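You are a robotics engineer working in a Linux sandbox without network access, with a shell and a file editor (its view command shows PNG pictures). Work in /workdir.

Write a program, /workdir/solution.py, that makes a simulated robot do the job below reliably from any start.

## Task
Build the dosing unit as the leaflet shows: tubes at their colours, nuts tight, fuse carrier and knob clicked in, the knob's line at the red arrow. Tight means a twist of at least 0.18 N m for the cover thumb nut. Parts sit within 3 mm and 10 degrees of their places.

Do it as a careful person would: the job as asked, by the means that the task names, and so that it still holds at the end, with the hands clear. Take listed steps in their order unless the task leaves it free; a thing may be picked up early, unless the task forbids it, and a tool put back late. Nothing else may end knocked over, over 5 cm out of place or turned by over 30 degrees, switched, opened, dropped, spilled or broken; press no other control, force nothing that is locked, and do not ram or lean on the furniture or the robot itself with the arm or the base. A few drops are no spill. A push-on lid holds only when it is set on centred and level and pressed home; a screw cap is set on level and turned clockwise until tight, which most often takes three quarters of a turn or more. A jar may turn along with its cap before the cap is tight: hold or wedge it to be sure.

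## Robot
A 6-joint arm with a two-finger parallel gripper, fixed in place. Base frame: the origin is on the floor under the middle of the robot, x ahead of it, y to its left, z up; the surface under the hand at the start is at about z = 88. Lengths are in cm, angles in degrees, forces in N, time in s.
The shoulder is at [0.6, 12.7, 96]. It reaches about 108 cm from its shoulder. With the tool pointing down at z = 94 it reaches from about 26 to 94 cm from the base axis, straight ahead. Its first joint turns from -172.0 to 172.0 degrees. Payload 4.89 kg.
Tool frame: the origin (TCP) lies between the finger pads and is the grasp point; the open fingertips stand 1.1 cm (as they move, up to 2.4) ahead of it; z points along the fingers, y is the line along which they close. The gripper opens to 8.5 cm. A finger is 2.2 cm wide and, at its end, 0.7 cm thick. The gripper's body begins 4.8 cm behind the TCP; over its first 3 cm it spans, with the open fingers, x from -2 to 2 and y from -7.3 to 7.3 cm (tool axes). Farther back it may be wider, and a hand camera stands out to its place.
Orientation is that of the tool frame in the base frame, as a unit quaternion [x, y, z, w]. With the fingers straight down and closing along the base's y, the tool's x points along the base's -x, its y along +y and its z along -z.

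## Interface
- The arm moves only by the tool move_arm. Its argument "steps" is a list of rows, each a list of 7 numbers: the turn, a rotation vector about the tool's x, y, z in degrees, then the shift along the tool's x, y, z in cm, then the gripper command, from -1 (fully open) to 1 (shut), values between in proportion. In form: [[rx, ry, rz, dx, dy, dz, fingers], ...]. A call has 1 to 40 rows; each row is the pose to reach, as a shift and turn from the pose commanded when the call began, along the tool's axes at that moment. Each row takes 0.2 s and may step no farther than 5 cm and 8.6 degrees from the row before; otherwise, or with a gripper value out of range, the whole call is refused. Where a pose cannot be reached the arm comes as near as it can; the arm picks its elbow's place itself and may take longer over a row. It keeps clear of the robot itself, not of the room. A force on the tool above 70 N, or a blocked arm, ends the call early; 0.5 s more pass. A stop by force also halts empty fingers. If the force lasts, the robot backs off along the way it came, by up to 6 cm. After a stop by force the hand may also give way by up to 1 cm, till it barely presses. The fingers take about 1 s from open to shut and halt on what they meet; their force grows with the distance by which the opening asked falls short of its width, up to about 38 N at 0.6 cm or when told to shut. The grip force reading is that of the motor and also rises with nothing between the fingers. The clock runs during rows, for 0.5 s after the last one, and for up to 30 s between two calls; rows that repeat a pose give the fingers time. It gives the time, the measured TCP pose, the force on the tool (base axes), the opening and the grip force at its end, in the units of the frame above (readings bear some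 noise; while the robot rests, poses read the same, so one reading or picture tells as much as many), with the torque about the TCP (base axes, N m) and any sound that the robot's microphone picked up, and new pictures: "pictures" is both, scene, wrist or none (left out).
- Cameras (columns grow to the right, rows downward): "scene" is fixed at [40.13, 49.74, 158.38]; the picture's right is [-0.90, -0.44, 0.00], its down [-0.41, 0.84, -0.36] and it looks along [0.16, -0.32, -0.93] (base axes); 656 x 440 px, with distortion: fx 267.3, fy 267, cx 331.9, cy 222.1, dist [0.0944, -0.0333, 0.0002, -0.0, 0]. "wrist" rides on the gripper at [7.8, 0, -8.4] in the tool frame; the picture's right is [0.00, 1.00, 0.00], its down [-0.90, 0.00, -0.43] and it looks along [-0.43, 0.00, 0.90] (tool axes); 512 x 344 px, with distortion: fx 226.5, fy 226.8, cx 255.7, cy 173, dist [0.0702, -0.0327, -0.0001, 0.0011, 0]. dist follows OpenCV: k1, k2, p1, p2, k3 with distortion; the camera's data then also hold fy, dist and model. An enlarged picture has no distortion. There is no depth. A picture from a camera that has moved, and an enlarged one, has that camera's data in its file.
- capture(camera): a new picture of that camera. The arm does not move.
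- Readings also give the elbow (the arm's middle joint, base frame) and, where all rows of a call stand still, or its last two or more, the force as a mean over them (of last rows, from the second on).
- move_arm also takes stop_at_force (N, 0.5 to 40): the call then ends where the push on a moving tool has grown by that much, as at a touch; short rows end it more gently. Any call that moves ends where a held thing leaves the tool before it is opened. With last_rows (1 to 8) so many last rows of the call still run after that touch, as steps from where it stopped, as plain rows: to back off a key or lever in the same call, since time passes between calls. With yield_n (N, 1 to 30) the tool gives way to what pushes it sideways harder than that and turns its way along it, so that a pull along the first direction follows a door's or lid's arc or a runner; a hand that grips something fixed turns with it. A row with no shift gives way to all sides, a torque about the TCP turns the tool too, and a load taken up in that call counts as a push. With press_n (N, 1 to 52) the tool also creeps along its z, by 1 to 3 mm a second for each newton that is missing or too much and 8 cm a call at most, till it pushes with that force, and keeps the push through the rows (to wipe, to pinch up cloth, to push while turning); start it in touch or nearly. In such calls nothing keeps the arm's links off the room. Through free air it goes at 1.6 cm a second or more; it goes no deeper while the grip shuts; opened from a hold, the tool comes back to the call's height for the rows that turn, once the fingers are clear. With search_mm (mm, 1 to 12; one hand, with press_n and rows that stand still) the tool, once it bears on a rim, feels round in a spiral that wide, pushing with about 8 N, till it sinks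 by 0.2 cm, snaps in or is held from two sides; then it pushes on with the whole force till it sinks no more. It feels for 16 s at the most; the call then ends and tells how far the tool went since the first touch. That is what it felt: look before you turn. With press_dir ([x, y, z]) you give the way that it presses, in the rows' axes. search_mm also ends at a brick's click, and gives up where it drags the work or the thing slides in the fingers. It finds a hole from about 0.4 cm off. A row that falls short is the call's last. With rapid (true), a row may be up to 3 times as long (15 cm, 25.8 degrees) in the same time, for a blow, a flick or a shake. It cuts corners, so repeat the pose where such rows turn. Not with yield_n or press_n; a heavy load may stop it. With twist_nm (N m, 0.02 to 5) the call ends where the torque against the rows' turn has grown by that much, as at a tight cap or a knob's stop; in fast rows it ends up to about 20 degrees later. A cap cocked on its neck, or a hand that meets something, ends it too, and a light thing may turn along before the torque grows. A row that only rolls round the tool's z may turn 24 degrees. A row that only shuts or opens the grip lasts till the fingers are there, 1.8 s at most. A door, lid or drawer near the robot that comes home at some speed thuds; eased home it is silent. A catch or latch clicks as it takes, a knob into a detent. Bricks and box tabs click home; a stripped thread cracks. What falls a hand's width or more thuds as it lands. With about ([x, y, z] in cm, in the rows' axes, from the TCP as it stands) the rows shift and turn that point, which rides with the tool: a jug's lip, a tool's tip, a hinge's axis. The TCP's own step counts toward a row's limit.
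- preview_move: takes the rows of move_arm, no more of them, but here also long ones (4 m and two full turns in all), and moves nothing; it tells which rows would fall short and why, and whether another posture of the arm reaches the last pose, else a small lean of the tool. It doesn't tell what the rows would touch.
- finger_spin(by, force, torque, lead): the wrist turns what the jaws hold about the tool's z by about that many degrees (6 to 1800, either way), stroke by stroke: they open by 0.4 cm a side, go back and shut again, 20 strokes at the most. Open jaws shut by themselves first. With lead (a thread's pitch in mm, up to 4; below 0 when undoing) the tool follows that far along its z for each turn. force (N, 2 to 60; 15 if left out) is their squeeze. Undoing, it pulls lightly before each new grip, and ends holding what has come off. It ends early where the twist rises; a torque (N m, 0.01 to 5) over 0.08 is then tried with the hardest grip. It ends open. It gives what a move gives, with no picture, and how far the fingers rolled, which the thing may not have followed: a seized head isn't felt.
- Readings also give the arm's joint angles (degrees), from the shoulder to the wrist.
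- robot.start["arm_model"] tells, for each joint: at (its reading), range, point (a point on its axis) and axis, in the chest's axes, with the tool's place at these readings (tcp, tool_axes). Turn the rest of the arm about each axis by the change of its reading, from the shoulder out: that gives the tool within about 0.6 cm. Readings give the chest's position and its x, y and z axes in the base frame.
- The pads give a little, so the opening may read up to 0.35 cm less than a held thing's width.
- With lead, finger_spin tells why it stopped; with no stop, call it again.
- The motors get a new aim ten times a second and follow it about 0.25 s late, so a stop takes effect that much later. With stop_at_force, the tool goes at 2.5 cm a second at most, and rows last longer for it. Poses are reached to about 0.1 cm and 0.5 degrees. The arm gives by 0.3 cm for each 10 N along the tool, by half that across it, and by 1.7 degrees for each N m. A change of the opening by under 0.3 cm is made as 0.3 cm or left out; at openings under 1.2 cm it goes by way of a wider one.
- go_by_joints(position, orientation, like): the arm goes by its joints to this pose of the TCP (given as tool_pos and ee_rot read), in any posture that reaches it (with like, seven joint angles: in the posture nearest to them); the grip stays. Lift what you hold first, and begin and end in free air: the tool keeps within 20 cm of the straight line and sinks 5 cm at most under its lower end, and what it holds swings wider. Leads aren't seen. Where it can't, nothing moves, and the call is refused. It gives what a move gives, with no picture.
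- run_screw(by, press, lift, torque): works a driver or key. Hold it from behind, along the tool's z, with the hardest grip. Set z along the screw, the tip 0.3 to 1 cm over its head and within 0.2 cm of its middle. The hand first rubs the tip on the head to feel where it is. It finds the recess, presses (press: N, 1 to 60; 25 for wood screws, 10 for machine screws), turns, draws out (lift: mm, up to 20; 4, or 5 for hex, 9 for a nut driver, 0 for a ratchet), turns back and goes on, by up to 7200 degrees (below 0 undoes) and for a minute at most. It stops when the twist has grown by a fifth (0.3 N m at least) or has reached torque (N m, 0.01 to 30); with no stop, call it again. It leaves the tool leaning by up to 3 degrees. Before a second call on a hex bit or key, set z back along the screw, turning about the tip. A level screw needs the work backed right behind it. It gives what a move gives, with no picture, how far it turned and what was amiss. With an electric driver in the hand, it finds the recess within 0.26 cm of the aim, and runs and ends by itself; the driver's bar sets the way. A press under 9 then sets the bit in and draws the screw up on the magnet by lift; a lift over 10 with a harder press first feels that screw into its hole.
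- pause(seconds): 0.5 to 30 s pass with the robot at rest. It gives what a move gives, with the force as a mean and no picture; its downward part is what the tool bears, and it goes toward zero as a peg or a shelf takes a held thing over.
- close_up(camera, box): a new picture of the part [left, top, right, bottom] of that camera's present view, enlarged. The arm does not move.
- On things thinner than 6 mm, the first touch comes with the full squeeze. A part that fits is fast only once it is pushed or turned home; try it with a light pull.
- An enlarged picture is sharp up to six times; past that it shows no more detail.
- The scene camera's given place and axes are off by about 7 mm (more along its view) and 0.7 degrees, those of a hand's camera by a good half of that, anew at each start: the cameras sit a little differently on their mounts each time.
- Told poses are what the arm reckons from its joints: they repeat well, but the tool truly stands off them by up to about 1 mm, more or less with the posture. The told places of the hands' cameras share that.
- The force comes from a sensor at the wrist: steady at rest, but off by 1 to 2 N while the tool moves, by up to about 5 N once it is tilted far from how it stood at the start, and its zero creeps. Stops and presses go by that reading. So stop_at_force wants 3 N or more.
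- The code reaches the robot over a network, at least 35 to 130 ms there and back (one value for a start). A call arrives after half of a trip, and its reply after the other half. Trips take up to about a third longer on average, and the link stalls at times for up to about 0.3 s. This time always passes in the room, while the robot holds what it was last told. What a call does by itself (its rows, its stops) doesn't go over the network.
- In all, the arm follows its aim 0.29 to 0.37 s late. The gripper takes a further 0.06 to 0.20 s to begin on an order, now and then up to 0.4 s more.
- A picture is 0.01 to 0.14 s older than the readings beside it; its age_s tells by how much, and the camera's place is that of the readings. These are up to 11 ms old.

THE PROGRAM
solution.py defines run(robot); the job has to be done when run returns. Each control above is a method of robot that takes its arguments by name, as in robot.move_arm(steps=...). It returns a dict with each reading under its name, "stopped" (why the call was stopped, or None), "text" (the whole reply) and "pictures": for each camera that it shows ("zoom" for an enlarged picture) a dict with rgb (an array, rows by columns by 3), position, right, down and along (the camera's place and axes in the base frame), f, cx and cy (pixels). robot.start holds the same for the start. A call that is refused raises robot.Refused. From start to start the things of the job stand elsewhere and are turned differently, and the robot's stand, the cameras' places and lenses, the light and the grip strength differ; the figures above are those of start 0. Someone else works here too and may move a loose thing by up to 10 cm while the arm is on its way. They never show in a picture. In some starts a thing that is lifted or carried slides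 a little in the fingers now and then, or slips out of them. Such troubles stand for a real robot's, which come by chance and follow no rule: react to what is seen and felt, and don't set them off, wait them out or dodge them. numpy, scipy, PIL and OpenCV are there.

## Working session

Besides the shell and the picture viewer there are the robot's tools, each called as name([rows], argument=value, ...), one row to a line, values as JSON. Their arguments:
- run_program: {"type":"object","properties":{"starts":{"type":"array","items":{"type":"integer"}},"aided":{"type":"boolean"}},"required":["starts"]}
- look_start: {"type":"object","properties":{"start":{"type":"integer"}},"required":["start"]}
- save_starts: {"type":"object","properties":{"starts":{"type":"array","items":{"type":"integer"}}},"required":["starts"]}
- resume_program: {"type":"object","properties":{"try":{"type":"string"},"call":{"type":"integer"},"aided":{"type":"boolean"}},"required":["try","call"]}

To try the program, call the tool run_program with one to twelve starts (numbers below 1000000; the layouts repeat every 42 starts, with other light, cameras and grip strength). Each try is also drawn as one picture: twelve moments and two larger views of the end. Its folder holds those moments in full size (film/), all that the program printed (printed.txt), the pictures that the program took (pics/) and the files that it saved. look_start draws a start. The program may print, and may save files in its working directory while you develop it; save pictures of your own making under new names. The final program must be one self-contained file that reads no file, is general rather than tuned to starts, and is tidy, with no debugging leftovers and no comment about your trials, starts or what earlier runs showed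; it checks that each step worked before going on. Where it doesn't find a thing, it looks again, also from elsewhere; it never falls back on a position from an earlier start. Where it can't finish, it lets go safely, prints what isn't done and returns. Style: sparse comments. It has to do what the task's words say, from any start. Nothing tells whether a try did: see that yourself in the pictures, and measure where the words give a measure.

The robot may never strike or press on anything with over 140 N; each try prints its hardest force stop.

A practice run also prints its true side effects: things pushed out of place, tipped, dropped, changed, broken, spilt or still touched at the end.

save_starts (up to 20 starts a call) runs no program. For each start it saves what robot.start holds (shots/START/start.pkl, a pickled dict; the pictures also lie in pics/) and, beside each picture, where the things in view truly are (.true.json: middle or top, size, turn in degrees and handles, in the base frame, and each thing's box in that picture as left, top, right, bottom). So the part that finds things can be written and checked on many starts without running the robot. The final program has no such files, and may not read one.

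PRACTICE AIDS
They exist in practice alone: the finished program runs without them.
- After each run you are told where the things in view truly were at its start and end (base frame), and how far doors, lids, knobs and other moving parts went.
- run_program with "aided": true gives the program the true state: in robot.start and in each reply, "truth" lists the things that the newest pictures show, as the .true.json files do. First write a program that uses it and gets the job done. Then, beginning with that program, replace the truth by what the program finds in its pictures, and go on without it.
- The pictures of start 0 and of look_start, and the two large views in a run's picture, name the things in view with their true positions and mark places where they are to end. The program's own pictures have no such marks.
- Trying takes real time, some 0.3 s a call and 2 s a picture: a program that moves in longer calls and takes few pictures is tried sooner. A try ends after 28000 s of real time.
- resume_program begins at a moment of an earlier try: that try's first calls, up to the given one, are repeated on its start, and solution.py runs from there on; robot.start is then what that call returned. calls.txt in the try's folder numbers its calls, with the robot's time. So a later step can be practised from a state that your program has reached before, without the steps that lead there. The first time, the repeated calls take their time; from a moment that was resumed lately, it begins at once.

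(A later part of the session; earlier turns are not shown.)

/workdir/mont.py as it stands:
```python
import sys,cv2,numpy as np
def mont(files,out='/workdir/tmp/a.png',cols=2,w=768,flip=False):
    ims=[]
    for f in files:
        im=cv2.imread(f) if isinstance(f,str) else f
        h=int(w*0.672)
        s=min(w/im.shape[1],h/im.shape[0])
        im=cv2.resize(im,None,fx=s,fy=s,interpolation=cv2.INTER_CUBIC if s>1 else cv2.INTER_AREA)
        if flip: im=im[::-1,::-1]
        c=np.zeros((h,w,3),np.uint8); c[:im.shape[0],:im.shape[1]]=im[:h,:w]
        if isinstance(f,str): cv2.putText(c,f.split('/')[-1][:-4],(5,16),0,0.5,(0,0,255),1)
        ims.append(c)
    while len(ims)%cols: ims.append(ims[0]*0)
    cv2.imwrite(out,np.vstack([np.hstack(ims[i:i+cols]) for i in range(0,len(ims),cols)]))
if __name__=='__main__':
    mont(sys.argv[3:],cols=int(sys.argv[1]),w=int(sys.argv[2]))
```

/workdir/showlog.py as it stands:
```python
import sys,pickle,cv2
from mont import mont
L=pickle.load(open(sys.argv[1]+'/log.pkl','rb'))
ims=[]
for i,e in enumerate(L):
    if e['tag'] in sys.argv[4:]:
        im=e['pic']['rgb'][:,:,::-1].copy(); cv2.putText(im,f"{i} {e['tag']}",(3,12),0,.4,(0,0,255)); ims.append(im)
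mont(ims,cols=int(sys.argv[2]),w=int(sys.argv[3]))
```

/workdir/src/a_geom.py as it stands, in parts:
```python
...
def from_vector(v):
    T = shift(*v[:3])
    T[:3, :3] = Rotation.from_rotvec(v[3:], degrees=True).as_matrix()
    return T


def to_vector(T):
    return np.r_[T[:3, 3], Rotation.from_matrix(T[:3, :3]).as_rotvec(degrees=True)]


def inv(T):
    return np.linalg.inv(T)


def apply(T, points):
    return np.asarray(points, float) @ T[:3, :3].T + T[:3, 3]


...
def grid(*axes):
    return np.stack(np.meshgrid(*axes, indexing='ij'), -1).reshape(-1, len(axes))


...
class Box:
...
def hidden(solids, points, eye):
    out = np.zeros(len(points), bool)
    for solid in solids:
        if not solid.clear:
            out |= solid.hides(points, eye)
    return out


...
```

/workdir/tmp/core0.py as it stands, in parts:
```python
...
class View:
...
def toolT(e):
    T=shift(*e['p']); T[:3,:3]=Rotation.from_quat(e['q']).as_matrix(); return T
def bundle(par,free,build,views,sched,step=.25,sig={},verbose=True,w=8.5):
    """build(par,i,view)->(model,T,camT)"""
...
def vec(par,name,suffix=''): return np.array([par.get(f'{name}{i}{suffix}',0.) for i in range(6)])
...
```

View /workdir/tmp/a.png

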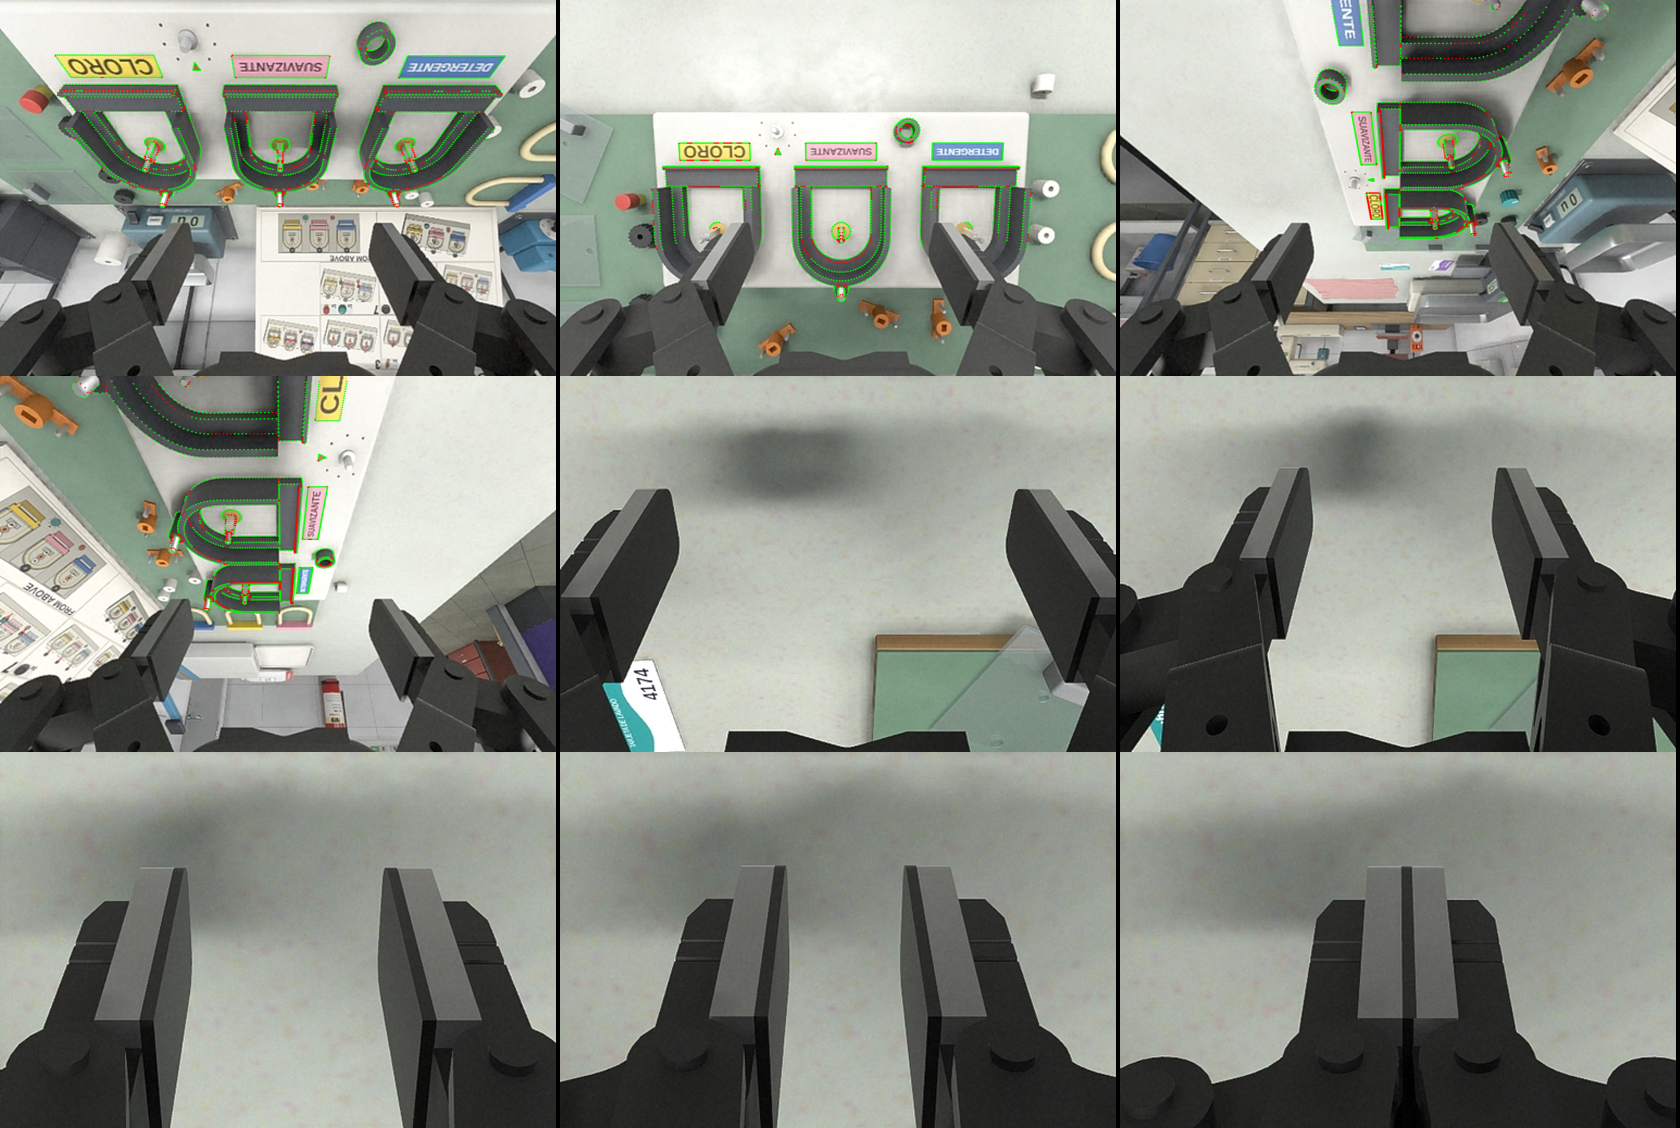

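```bash
cd /workdir && cat > tmp/t.py <<'EOF'
exec(open('/workdir/tmp/core0.py').read())
for s in [0,1,2,3,4,5,6,7,42,84]:
    st=pickle.load(open(f'shots/{s}/start.pkl','rb'))
    v=View(st['pictures']['wrist']); T=toolT(dict(p=st['tool_pos'],q=st['ee_rot']))
    print(s,st['tool_pos'],st['ee_rot'],to_vector(inv(T)@v.told))
print({k:v for k,v in st['pictures']['wrist'].items() if k!='rgb'})
print({k:v for k,v in st['pictures']['scene'].items() if k!='rgb'})
print(st['arm_model'])
L7=pickle.load(open('runs/007_start0/log.pkl','rb'))
for e in L7[5:]:
    print(e['p'],e['q'],to_vector(inv(toolT(e))@View(e['pic']).told),e['w'])
print({k:v for k,v in e['pic'].items() if k!='rgb'})
EOF
python tmp/t.py; head -20 runs/007_start0/printed.txt | cut -c1-400
```

```text
0 [38.1, 28.17, 123.69] [0.0, 1.0, 0.0, 0.0] [  7.71   -0.04   -8.46  -19.943 -19.953  88.377]
1 [8.22, 53.19, 117.57] [0.0, 1.0, 0.0, 0.0] [  7.67   -0.04   -8.52  -20.006 -19.904  88.256]
2 [31.3, 35.01, 116.76] [0.0, 1.0, 0.0, 0.0] [  7.64   -0.02   -8.51  -19.952 -20.036  88.49 ]
3 [41.21, 17.52, 122.19] [0.0, 1.0, 0.0, 0.001] [  7.623  -0.06   -8.515 -19.908 -19.964  88.397]
4 [36.16, 33.04, 123.75] [0.0, 1.0, 0.0, 0.0] [  7.62    0.01   -8.51  -20.021 -20.035  88.307]
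5 [38.98, 38.45, 121.97] [0.0, 1.0, 0.0, 0.001] [  7.603  -0.01   -8.535 -19.921 -19.967  88.445]
6 [46.25, -10.45, 123.97] [0.0, 1.0, -0.001, 0.001] [  7.613  -0.017  -8.515 -19.974 -19.987  88.354]
7 [34.86, 32.15, 124.95] [0.0, 1.0, 0.0, 0.001] [  7.633  -0.04   -8.505 -19.83  -20.053  88.383]
42 [47.97, -4.11, 125.11] [0.0, 1.0, 0.0, 0.0] [  7.62   -0.02   -8.53  -20.022 -19.977  88.392]
84 [39.04, 40.2, 117.57] [0.0, 1.0, 0.0, -0.001] [  7.677  -0.03   -8.525 -19.966 -20.063  88.339]
{'position': array([ 31.38,  40.17, 126.11]), 'right': array([-0.   ,  1.   , -0.001]), 'down': array([0.903, 0.001, 0.429]), 'along': array([ 0.429, -0.001, -0.903]), 'f': 226.5, 'cx': 255.7, 'cy': 173.0, 'fy': 226.8, 'dist': array([ 0.07 , -0.033, -0.   ,  0.001,  0.   ]), 'model': 'radial', 'age_s': 0.029}
{'position': array([ 40.18,  49.58, 158.47]), 'right': array([-0.915, -0.404,  0.   ]), 'down': array([-0.333,  0.754, -0.566]), 'along': array([ 0.228, -0.518, -0.825]), 'f': 261.2, 'cx': 331.9, 'cy': 222.1, 'fy': 260.9, 'dist': array([ 0.094, -0.033,  0.   , -0.   ,  0.   ]), 'model': 'radial', 'age_s': 0.081}
{'at': [35.65, 1.69, 0.0, 83.46, 85.08, 89.95, 35.64], 'range': [[-170.0, 170.0], [-95.0, 112.0], [0.0, 0.0], [2.0, 164.0], [-66.0, 273.0], [-170.0, 170.0], [-175.0, 175.0]], 'point': [[6.0, 0.0, 0.0], [-2.04, 11.21, 0.0], [-2.04, 11.21, 0.0], [6.61, 1.3, 42.48], [38.35, 24.06, 45.8], [30.95, 34.38, 45.8], [39.06, 40.21, 35.79]], 'axis': [[0.0, 0.0, 1.0], [-0.5828, 0.8126, 0.0], [0.0, 0.0, 0.0], [-0.5828, 0.8126, 0.0], [0.5828, -0.8126, 0.0], [-0.8126, -0.5828, 0.0011], [-0.0014, 0.0001, -1.0]], 'slides': [False, False, False, False, False, False, False], 'tcp': [39.04, 40.21, 21.58], 'tool_axes': [[-1.0, -0.0002, 0.0014], [-0.0002, 1.0, 0.0001], [-0.0014, 0.0001, -1.0]]}
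[ 42.07 -29.97  98.08] [-0.002  1.     0.     0.   ] [  7.71   -0.049  -8.48  -19.947 -19.981  88.401] 8.48
[ 42.07 -29.97  98.08] [-0.002  1.     0.     0.   ] [  7.71   -0.049  -8.48  -19.946 -19.98   88.401] 5.01
[ 42.07 -29.97  98.08] [-0.002  1.     0.     0.   ] [  7.71   -0.049  -8.48  -19.947 -19.981  88.401] 3.0
[ 42.07 -29.97  98.08] [-0.002  1.     0.     0.   ] [  7.71   -0.049  -8.48  -19.947 -19.981  88.401] 1.79
[ 42.07 -29.97  98.08] [-0.002  1.     0.     0.   ] [  7.71   -0.049  -8.48  -19.947 -19.981  88.401] 0.0
[ 61.93  12.04 107.03] [-0.001  0.966  0.001  0.259] [  7.709  -0.028  -8.485 -19.911 -19.914  88.393] 8.52
[ 65.99  12.01 107.05] [ 0.     0.985  0.    -0.175] [  7.723  -0.06   -8.479 -19.917 -19.986  88.419] 8.52
[ 64.01  17.96 106.95] [ 0.682  0.685 -0.179  0.183] [  7.728   0.006  -8.476 -19.953 -20.093  88.418] 8.52
[ 63.92   6.05 107.07] [-0.68   0.686  0.183  0.183] [  7.744  -0.062  -8.466 -20.074 -19.945  88.347] 8.52
[ 76.08  -7.99 104.05] [ 0.     1.    -0.002  0.   ] [  7.72   -0.034  -8.46  -19.995 -19.942  88.331] 8.52
[ 80.09 -20.   103.96] [-0.001  0.996 -0.001  0.086] [  7.719  -0.059  -8.489 -19.998 -19.95   88.376] 8.52
[ 79.93 -29.97 104.08] [-0.001  0.996  0.001  0.09 ] [  7.707  -0.038  -8.469 -19.966 -19.941  88.348] 8.52
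[ 76.05 -20.07 103.98] [ 0.383  0.924 -0.001  0.   ] [  7.729  -0.019  -8.496 -19.899 -19.915  88.45 ] 8.52
[ 76.03  20.03 104.05] [0.001 0.985 0.    0.173] [  7.72   -0.018  -8.457 -19.936 -19.968  88.385] 8.52
[ 75.94  45.06 104.06] [0.001 0.985 0.    0.173] [  7.707  -0.028  -8.463 -19.939 -19.964  88.37 ] 8.52
[ 66.07  29.91 104.03] [-0.002  0.966  0.001  0.26 ] [  7.731  -0.029  -8.475 -19.973 -19.932  88.399] 8.52
{'position': array([ 55.13,  29.83, 107.48]), 'right': array([-0.004,  1.   ,  0.001]), 'down': array([0.565, 0.001, 0.825]), 'along': array([ 0.825,  0.004, -0.565]), 'f': 231.4, 'cx': 256.7, 'cy': 173.3, 'age_s': 0.048}
 time_s: 0.0 | tool_pos: [38.1, 28.17, 123.69] | ee_rot: [0.0, 1.0, 0.0, 0.0] | ft_force: [0.0, 0.0, 0.0] | wrist_torque: [0.0, 0.0, 0.0] | gripper_width: 8.52 | grasp_force: 0.0 | joint angles: [23.0, -9.9, 0.0, 85.1, 75.2, 90.0, 23.0]
go [ 50.  20. 105.] time_s: 2.3 | tool_pos: [49.98, 19.98, 104.98] | ee_rot: [0.0, 1.0, 0.0, 0.0] | ft_force: [-1.3, 0.4, -0.1] | mean force: [-0.28, 0.02, -0.5] | wrist_torque: [-0.04, -0.17, 0.01] | gripper_width: 8.52 | grasp_force: 0.0 | joint angles: [8.3, -2.2, 0.0, 105.9, 103.7, 90.0, 8.3]
go [ 49.98  19.98 104.98] time_s: 3.7 | tool_pos: [49.97, 19.98, 104.98] | ee_rot: [0.0, 1.0, 0.0, 0.0] | ft_force: [-1.1, 0.3, -0.2] | mean force: [-1.13, 0.29, -0.14] | wrist_torque: [-0.03, -0.15, 0.01] | gripper_width: 8.52 | grasp_force: 0.0 | joint angles: [8.3, -2.2, 0.0, 105.9, 103.7, 90.0, 8.3]
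go [ 50.  20. 105.] time_s: 7.3 | tool_pos: [50.02, 20.01, 104.98] | ee_rot: [-0.707, 0.707, 0.001, -0.001] | ft_force: [-0.5, 0.5, -0.6] | mean force: [-0.6, 0.31, -0.59] | wrist_torque: [-0.07, -0.08, 0.0] | gripper_width: 8.52 | grasp_force: 0.0 | joint angles: [8.3, -2.1, 0.0, 105.8, 103.6, 90.0, -81.7]
go [ 50.02  20.01 104.98] time_s: 8.6 | tool_pos: [50.02, 20.01, 104.98] | ee_rot: [-0.707, 0.707, 0.001, -0.001] | ft_force: [-0.3, 0.3, -0.9] | mean force: [-0.38, 0.34, -0.68] | wrist_torque: [-0.04, -0.04, 0.0] | gripper_width: 8.52 | grasp_force: 0.1 | joint angles: [8.3, -2.1, 0.0, 105.8, 103.6, 90.0, -81.7]
go [ 50.  20. 105.] time_s: 10.1 | tool_pos: [50.02, 20.01, 104.98] | ee_rot: [-0.707, 0.707, 0.001, -0.001] | ft_force: [-0.4, 0.3, -0.8] | mean force: [-0.4, 0.3, -0.72] | wrist_torque: [-0.04, -0.05, 0.01] | gripper_width: 3.04 | grasp_force: 0.1 | joint angles: [8.3, -2.1, 0.0, 105.8, 103.6, 90.0, -81.7]
go [ 50.02  20.01 104.98] time_s: 11.4 | tool_pos: [50.02, 20.01, 104.98] | ee_rot: [-0.707, 0.707, 0.001, -0.001] | ft_force: [-0.4, 0.3, -0.6] | mean force: [-0.44, 0.3, -0.68] | wrist_torque: [-0.04, -0.06, 0.01] | gripper_width: 3.04 | grasp_force: 0.0 | joint angles: [8.3, -2.1, 0.0, 105.8, 103.6, 90.0, -81.7]
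go [ 50.  20. 105.] time_s: 17.2 | tool_pos: [50.02, 19.99, 105.07] | ee_rot: [0.707, 0.707, -0.001, 0.003] | ft_force: [-0.7, -0.7, -0.7] | mean force: [-0.59, -0.47, -0.62] | wrist_torque: [0.13, -0.08, -0.01] | gripper_width: 3.04 | grasp_force: 0.1 | joint angles: [8.5, -2.3, 0.0, 105.9, 103.8, 90.3, 98.5]
go [ 50.02  19.99 105.07] time_s: 18.6 | tool_pos: [50.02, 19.99, 105.07] | ee_rot: [0.706, 0.708, -0.001, 0.003] | ft_force: [-0.5, -0.8, -0.7] | mean force: [-0.43, -0.7, -0.65] | wrist_torque: [0.14, -0.07, -0.01] | gripper_width: 3.04 | grasp_force: 0.1 | joint angles: [8.5, -2.3, 0.0, 105.9, 103.8, 90.3, 98.4]
go [ 50.  20. 105.] time_s: 22.6 | tool_pos: [49.97, 19.98, 104.99] | ee_rot: [0.002, 0.865, 0.002, 0.502] | ft_force: [0.0, -0.3, 1.5] | mean force: [-0.34, 0.27, 1.98] | wrist_torque: [-0.05, 0.21, 0.07] | gripper_width: 3.04 | grasp_force: 0.0 | joint angles: [14.9, -4.1, 0.0, 144.0, 199.2, 102.8, 7.8]
go [ 49.97  19.98 104.99] time_s: 23.9 | tool_pos: [49.97, 19.98, 104.99] | ee_rot: [0.003, 0.865, 0.002, 0.502] | ft_force: [-0.1, -0.1, 1.7] | mean force: [-0.14, -0.15, 1.6] | wrist_torque: [-0.06, 0.23, 0.05] | gripper_width: 3.04 | grasp_force: 0.1 | joint angles: [14.9, -4.1, 0.0, 144.0, 199.1, 102.8, 7.9]
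go [ 42. -30.  98.] time_s: 27.8 | tool_pos: [42.06, -29.99, 98.08] | ee_rot: [-0.002, 1.0, 0.0, 0.0] | ft_force: [-1.1, 0.3, -0.6] | mean force: [-1.1, -0.46, -0.6] | wrist_torque: [-0.04, -0.16, 0.0] | gripper_width: 8.48 | grasp_force: 0.0 | joint angles: [-56.4, -1.0, 0.0, 115.4, 114.4, 90.0, -56.5]
go [ 42.06 -29.99  98.08] time_s: 29.1 | tool_pos: [42.07, -29.97, 98.08] | ee_rot: [-0.002, 1.0, 0.0, 0.0] | ft_force: [-1.1, 0.3, -0.9] | mean force: [-1.1, 0.27, -0.83] | wrist_torque: [-0.04, -0.16, 0.01] | gripper_width: 8.48 | grasp_force: 0.0 | joint angles: [-56.3, -1.0, 0.0, 115.4, 114.4, 90.0, -56.5]
go [ 42.07 -29.97  98.08] time_s: 30.4 | tool_pos: [42.07, -29.97, 98.08] | ee_rot: [-0.002, 1.0, 0.0, 0.0] | ft_force: [-1.2, 0.1, -1.0] | mean force: [-1.12, 0.25, -0.84] | wrist_torque: [0.0, -0.18, 0.01] | gripper_width: 8.48 | grasp_force: 0.1 | joint angles: [-56.3, -1.0, 0.0, 115.4, 114.4, 90.0, -56.5]
go [ 42.07 -29.97  98.08] time_s: 32.5 | tool_pos: [42.07, -29.97, 98.08] | ee_rot: [-0.002, 1.0, 0.0, 0.0] | ft_force: [-1.1, 0.4, -0.8] | mean force: [-1.1, 0.23, -0.84] | wrist_torque: [-0.05, -0.17, 0.01] | gripper_width: 5.01 | grasp_force: 0.2 | joint angles: [-56.3, -1.0, 0.0, 115.4, 114.4, 90.0, -56.5]
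go [ 42.07 -29.97  98.08] time_s: 33.8 | tool_pos: [42.07, -29.97, 98.08] | ee_rot: [-0.002, 1.0, 0.0, 0.0] | ft_force: [-0.9, 0.0, -0.9] | mean force: [-1.13, 0.16, -0.88] | wrist_torque: [0.0, -0.14, 0.01] | gripper_width: 5.01 | grasp_force: 0.1 | joint angles: [-56.3, -1.0, 0.0, 115.4, 114.4, 90.0, -56.5]
go [ 42.07 -29.97  98.08] time_s: 35.6 | tool_pos: [42.07, -29.97, 98.08] | ee_rot: [-0.002, 1.0, 0.0, 0.0] | ft_force: [-1.2, 0.2, -1.0] | mean force: [-1.12, 0.2, -0.87] | wrist_torque: [-0.02, -0.18, 0.0] | gripper_width: 3.0 | grasp_force: 0.0 | joint angles: [-56.3, -1.0, 0.0, 115.4, 114.4, 90.0, -56.5]
go [ 42.07 -29.97  98.08] time_s: 37.0 | tool_pos: [42.07, -29.97, 98.08] | ee_rot: [-0.002, 1.0, 0.0, 0.0] | ft_force: [-1.1, 0.2, -0.8] | mean force: [-1.13, 0.22, -0.89] | wrist_torque: [-0.03, -0.18, 0.01] | gripper_width: 3.0 | grasp_force: 0.0 | joint angles: [-56.3, -1.0, 0.0, 115.4, 114.4, 90.0, -56.5]
go [ 42.07 -29.97  98.08] time_s: 38.8 | tool_pos: [42.07, -29.97, 98.08] | ee_rot: [-0.002, 1.0, 0.0, 0.0] | ft_force: [-1.4, 0.2, -1.0] | mean force: [-1.16, 0.25, -0.95] | wrist_torque: [-0.02, -0.22, 0.0] | gripper_width: 1.79 | grasp_force: 0.0 | joint angles: [-56.3, -1.0, 0.0, 115.4, 114.4, 90.0, -56.5]
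go [ 42.07 -29.97  98.08] time_s: 40.1 | tool_pos: [42.07, -29.97, 98.08] | ee_rot: [-0.002, 1.0, 0.0, 0.0] | ft_force: [-1.2, 0.1, -1.0] | mean force: [-1.18, 0.23, -0.97] | wrist_torque: [0.0, -0.19, 0.01] | gripper_width: 1.79 | grasp_force: 0.0 | joint angles: [-56.3, -1.0, 0.0, 115.4, 114.4, 90.0, -56.5]
```

```bash
cd /workdir && cat > tmp/fing.py <<'EOF'
exec(open('/workdir/tmp/core0.py').read())
import sys; sys.path.insert(0,'/workdir')
from mont import mont
L7=pickle.load(open('runs/007_start0/log.pkl','rb'))
U=pickle.load(open('tmp/unit3.pkl','rb')); M=from_vector(vec(U,'M'))
def tip(w): return 1.08+np.sqrt(5.749**2-(3.7-(8.52-w)/2)**2)-4.4
def hand(w):
    h,t=w/2,tip(w)
    return [b for s in (-1,1) for b in (Box((-1.14,1.14),(s*(h-.03),s*(h+.85)),(t-3.8,t+.04)),Box((-.8,.8),(s*h,s*(h+1.75)),(t-5,t-.3)),Box((-1.5,1.5),(s*(h+.1),s*(h+2.6)),(t-7,t-3.7)),Box((-2,2),(s*min(h-.1,1),s*7.3),(-9,t-5.2)))]+[Box((-3.8,3.8),(-3.8,3.8),(-14,-7.2))]
ims=[]
for e in L7[5:10]+[L7[11]]:
    v=View(e['pic']); v.T=v.told@M; T=toolT(e); w=e['w']
    if e['tag']=='fing':
        mod=lambda p:[Box((-p['x'],p['x']),(p['y']+s*p['h'],p['y']+s*(p['h']+p['th'])),(p['t']-p['l'],p['t'])) for s in (-1,1)]
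        d=dict(x=1.1,y=0,h=w/2,th=.75,t=tip(w),l=3.75); print(w,tip(w))
        par,out=bundle(d,list(d),lambda p,i,v:(mod(p),T,v.T),[v],[8,6,4,3,2,2],step=.1,sig={k:.05 for k in d})
    H,W=v.rgb.shape[:2]; uv=grid(np.arange(H),np.arange(W))[:,::-1]
    P=apply(inv(T)@v.T,np.c_[(uv-v.c)/v.f,np.ones(len(uv))]*30)
    m=hidden(hand(w),P,(inv(T)@v.T)[:3,3]).reshape(H,W)
    im=v.rgb[:,:,::-1].copy(); im[m,2]=255; ims.append(im)
mont(ims,cols=3,w=560)
EOF
time python tmp/fing.py
```

```text
8.48 1.0968541972766088
med 0.074 {'x': 1.093, 'y': -0.012, 'h': 4.232, 'th': 0.661, 't': 1.085, 'l': 3.734}
5.01 2.089988539729081
med 0.06 {'x': 1.091, 'y': -0.011, 'h': 2.488, 'th': 0.661, 't': 2.081, 'l': 3.737}
3.0 2.3516312468283758
med 0.065 {'x': 1.094, 'y': -0.009, 'h': 1.49, 'th': 0.744, 't': 2.338, 'l': 3.741}
1.79 2.419231307413911
med 0.059 {'x': 1.093, 'y': -0.009, 'h': 0.891, 'th': 0.729, 't': 2.409, 'l': 3.749}
0.0 2.40166068550032
med 0.253 {'x': 1.085, 'y': -0.068, 'h': 0.001, 'th': 0.759, 't': 2.395, 'l': 3.754}
real	0m2.717s
user	0m3.270s
sys	0m0.224s
```

View /workdir/tmp/a.png

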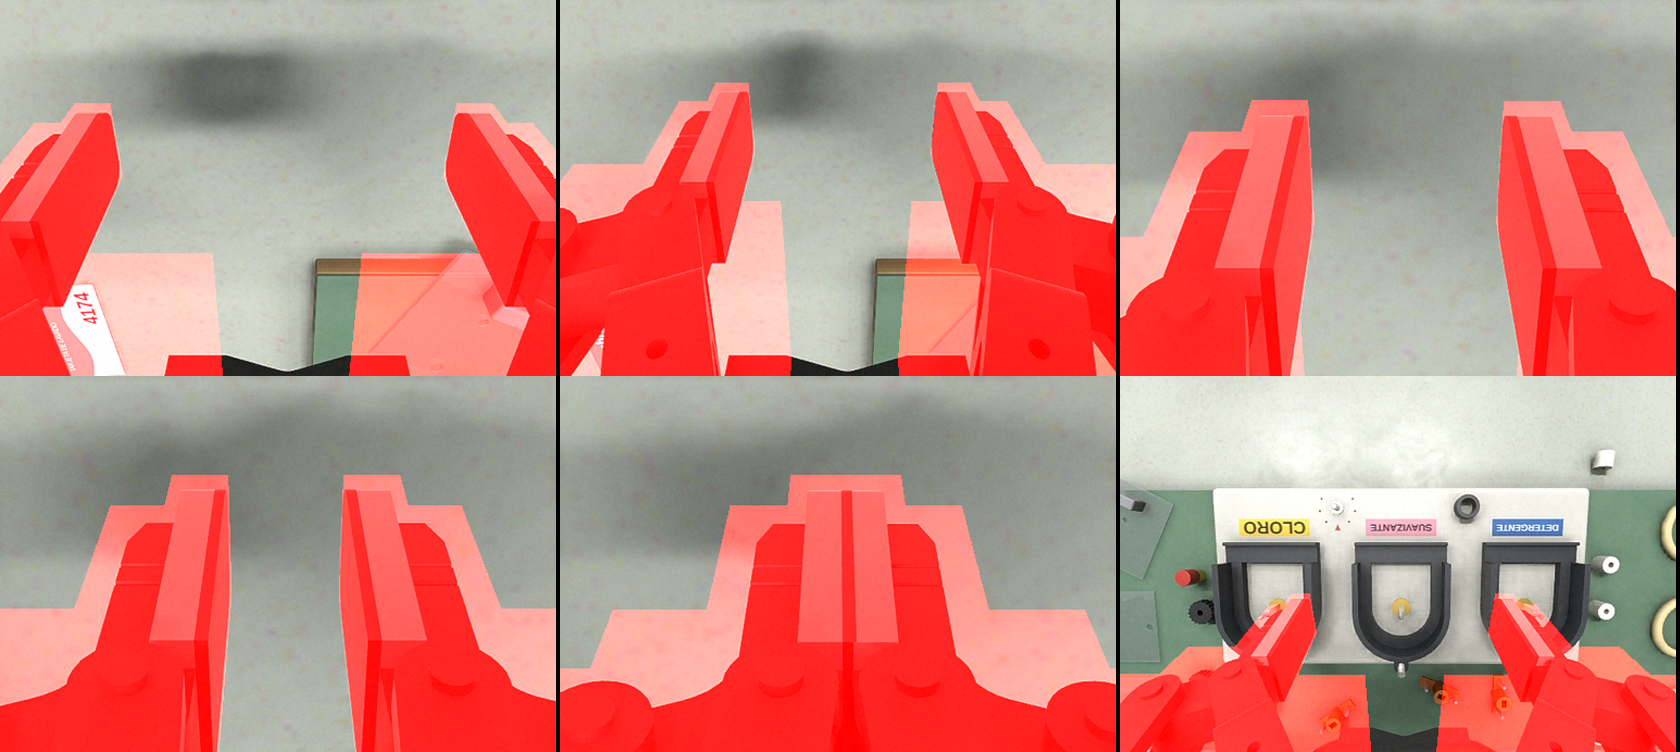

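```bash
cd /workdir && python - <<'EOF'
import json
for c in ('scene','wrist'):
    t=json.load(open(f'shots/0/pics/000_{c}.true.json'))
    for x in t['things']: print({k:v for k,v in x.items() if k!='box'})
    print({k:v for k,v in t.items() if k!='things'})
EOF
python showlog.py runs/006_start0 3 512 rotor cart roller nut; ls runs/007_start0 runs/007_start0/film; tail -5 runs/007_start0/calls.txt | cut -c1-300
```

```text
{'name': 'pump rotor', 'centre': [80.2, 23.5, 90.2], 'size': [1.6, 4.8, 2.0], 'yaw': 90.0, 'tilt': 0, 'foot_top_z': [89.2, 91.2]}
{'name': 'pump roller', 'centre': [53.3, 34.5, 88.8], 'size': [1.8, 1.8, 1.7], 'yaw': -96.0, 'tilt': 90, 'foot_top_z': [87.7, 90.0]}
{'name': 'pump roller', 'centre': [77.3, 28.8, 90.0], 'size': [1.8, 1.8, 1.7], 'yaw': 124.0, 'tilt': 0, 'foot_top_z': [89.2, 90.9]}
{'name': 'detergent tube cartridge', 'centre': [83.0, 46.1, 90.0], 'size': [8.0, 10.7, 1.9], 'yaw': 180.0, 'tilt': 0, 'foot_top_z': [89.0, 90.9]}
{'name': 'pump cover', 'centre': [60.4, -18.9, 90.0], 'size': [8.4, 9.4, 1.7], 'yaw': -117.0, 'tilt': 0, 'foot_top_z': [89.2, 90.9]}
{'name': 'pump rotor', 'centre': [79.4, 16.5, 90.2], 'size': [1.6, 4.8, 2.0], 'yaw': 157.0, 'tilt': 0, 'foot_top_z': [89.2, 91.2]}
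{'name': 'pump roller', 'centre': [64.7, 34.5, 90.0], 'size': [1.8, 1.8, 1.7], 'yaw': 167.0, 'tilt': 0, 'foot_top_z': [89.2, 90.9]}
{'name': 'pump roller', 'centre': [82.2, 31.4, 90.0], 'size': [1.8, 1.8, 1.7], 'yaw': -52.0, 'tilt': 0, 'foot_top_z': [89.2, 90.9]}
{'name': 'softener tube cartridge', 'centre': [61.0, 46.1, 90.0], 'size': [8.0, 10.7, 1.9], 'yaw': 180.0, 'tilt': 0, 'foot_top_z': [89.0, 90.9]}
{'name': 'pump cover', 'centre': [72.0, -20.8, 90.0], 'size': [8.4, 9.4, 1.7], 'yaw': 0.0, 'tilt': 0, 'foot_top_z': [89.2, 90.9]}
{'name': 'pump rotor', 'centre': [82.7, 4.4, 90.2], 'size': [1.6, 4.8, 2.0], 'yaw': 36.0, 'tilt': 0, 'foot_top_z': [89.2, 91.2]}
{'name': 'pump roller', 'centre': [69.8, 34.4, 90.0], 'size': [1.8, 1.8, 1.7], 'yaw': -6.0, 'tilt': 0, 'foot_top_z': [89.2, 90.9]}
{'name': 'pump roller', 'centre': [84.5, 34.8, 90.0], 'size': [1.8, 1.8, 1.7], 'yaw': -90.0, 'tilt': 0, 'foot_top_z': [89.2, 90.9]}
{'name': 'bleach tube cartridge', 'centre': [72.0, 46.1, 90.0], 'size': [8.0, 10.7, 1.9], 'yaw': 180.0, 'tilt': 0, 'foot_top_z': [89.0, 90.9]}
{'name': 'pump cover', 'centre': [82.3, -20.8, 90.0], 'size': [8.4, 9.4, 1.7], 'yaw': 0.0, 'tilt': 0, 'foot_top_z': [89.2, 90.9]}
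{'name': 'cover thumb nut', 'centre': [70.0, -10.1, 89.9], 'size': [2.5, 2.5, 1.4], 'yaw': 24.0, 'tilt': 0, 'foot_top_z': [89.2, 90.6]}
{'time_s': 0.0}
{'name': 'pump rotor', 'centre': [80.2, 23.5, 90.2], 'size': [1.6, 4.8, 2.0], 'yaw': 90.0, 'tilt': 0, 'foot_top_z': [89.2, 91.2]}
{'name': 'pump roller', 'centre': [53.3, 34.5, 88.8], 'size': [1.8, 1.8, 1.7], 'yaw': -96.0, 'tilt': 90, 'foot_top_z': [87.7, 90.0]}
{'name': 'pump roller', 'centre': [77.3, 28.8, 90.0], 'size': [1.8, 1.8, 1.7], 'yaw': 124.0, 'tilt': 0, 'foot_top_z': [89.2, 90.9]}
{'name': 'detergent tube cartridge', 'centre': [83.0, 46.1, 90.0], 'size': [8.0, 10.7, 1.9], 'yaw': 180.0, 'tilt': 0, 'foot_top_z': [89.0, 90.9]}
{'name': 'pump cover', 'centre': [60.4, -18.9, 90.0], 'size': [8.4, 9.4, 1.7], 'yaw': -117.0, 'tilt': 0, 'foot_top_z': [89.2, 90.9]}
{'name': 'pump rotor', 'centre': [79.4, 16.5, 90.2], 'size': [1.6, 4.8, 2.0], 'yaw': 157.0, 'tilt': 0, 'foot_top_z': [89.2, 91.2]}
{'name': 'pump roller', 'centre': [64.7, 34.5, 90.0], 'size': [1.8, 1.8, 1.7], 'yaw': 167.0, 'tilt': 0, 'foot_top_z': [89.2, 90.9]}
{'name': 'pump roller', 'centre': [82.2, 31.4, 90.0], 'size': [1.8, 1.8, 1.7], 'yaw': -52.0, 'tilt': 0, 'foot_top_z': [89.2, 90.9]}
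{'name': 'softener tube cartridge', 'centre': [61.0, 46.1, 90.0], 'size': [8.0, 10.7, 1.9], 'yaw': 180.0, 'tilt': 0, 'foot_top_z': [89.0, 90.9]}
{'name': 'pump cover', 'centre': [72.0, -20.8, 90.0], 'size': [8.4, 9.4, 1.7], 'yaw': 0.0, 'tilt': 0, 'foot_top_z': [89.2, 90.9]}
{'name': 'pump rotor', 'centre': [82.7, 4.4, 90.2], 'size': [1.6, 4.8, 2.0], 'yaw': 36.0, 'tilt': 0, 'foot_top_z': [89.2, 91.2]}
{'name': 'pump roller', 'centre': [69.8, 34.4, 90.0], 'size': [1.8, 1.8, 1.7], 'yaw': -6.0, 'tilt': 0, 'foot_top_z': [89.2, 90.9]}
{'name': 'pump roller', 'centre': [84.5, 34.8, 90.0], 'size': [1.8, 1.8, 1.7], 'yaw': -90.0, 'tilt': 0, 'foot_top_z': [89.2, 90.9]}
{'name': 'bleach tube cartridge', 'centre': [72.0, 46.1, 90.0], 'size': [8.0, 10.7, 1.9], 'yaw': 180.0, 'tilt': 0, 'foot_top_z': [89.0, 90.9]}
{'name': 'pump cover', 'centre': [82.3, -20.8, 90.0], 'size': [8.4, 9.4, 1.7], 'yaw': 0.0, 'tilt': 0, 'foot_top_z': [89.2, 90.9]}
{'name': 'cover thumb nut', 'centre': [70.0, -10.1, 89.9], 'size': [2.5, 2.5, 1.4], 'yaw': 24.0, 'tilt': 0, 'foot_top_z': [89.2, 90.6]}
{'time_s': 0.0}
runs/007_start0:
calls.txt
film
film.png
log.pkl
pics
printed.txt
solution.py

runs/007_start0/film:
00_0s.png
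01_7s.png
02_17s.png
03_23s.png
04_28s.png
05_34s.png
06_46s.png
07_55s.png
08_61s.png
09_66s.png
10_74s.png
11_79s.png
50 74.0 s close_up
51 76.5 s move_arm
52 76.6 s close_up
53 78.8 s move_arm
54 78.9 s close_up
```

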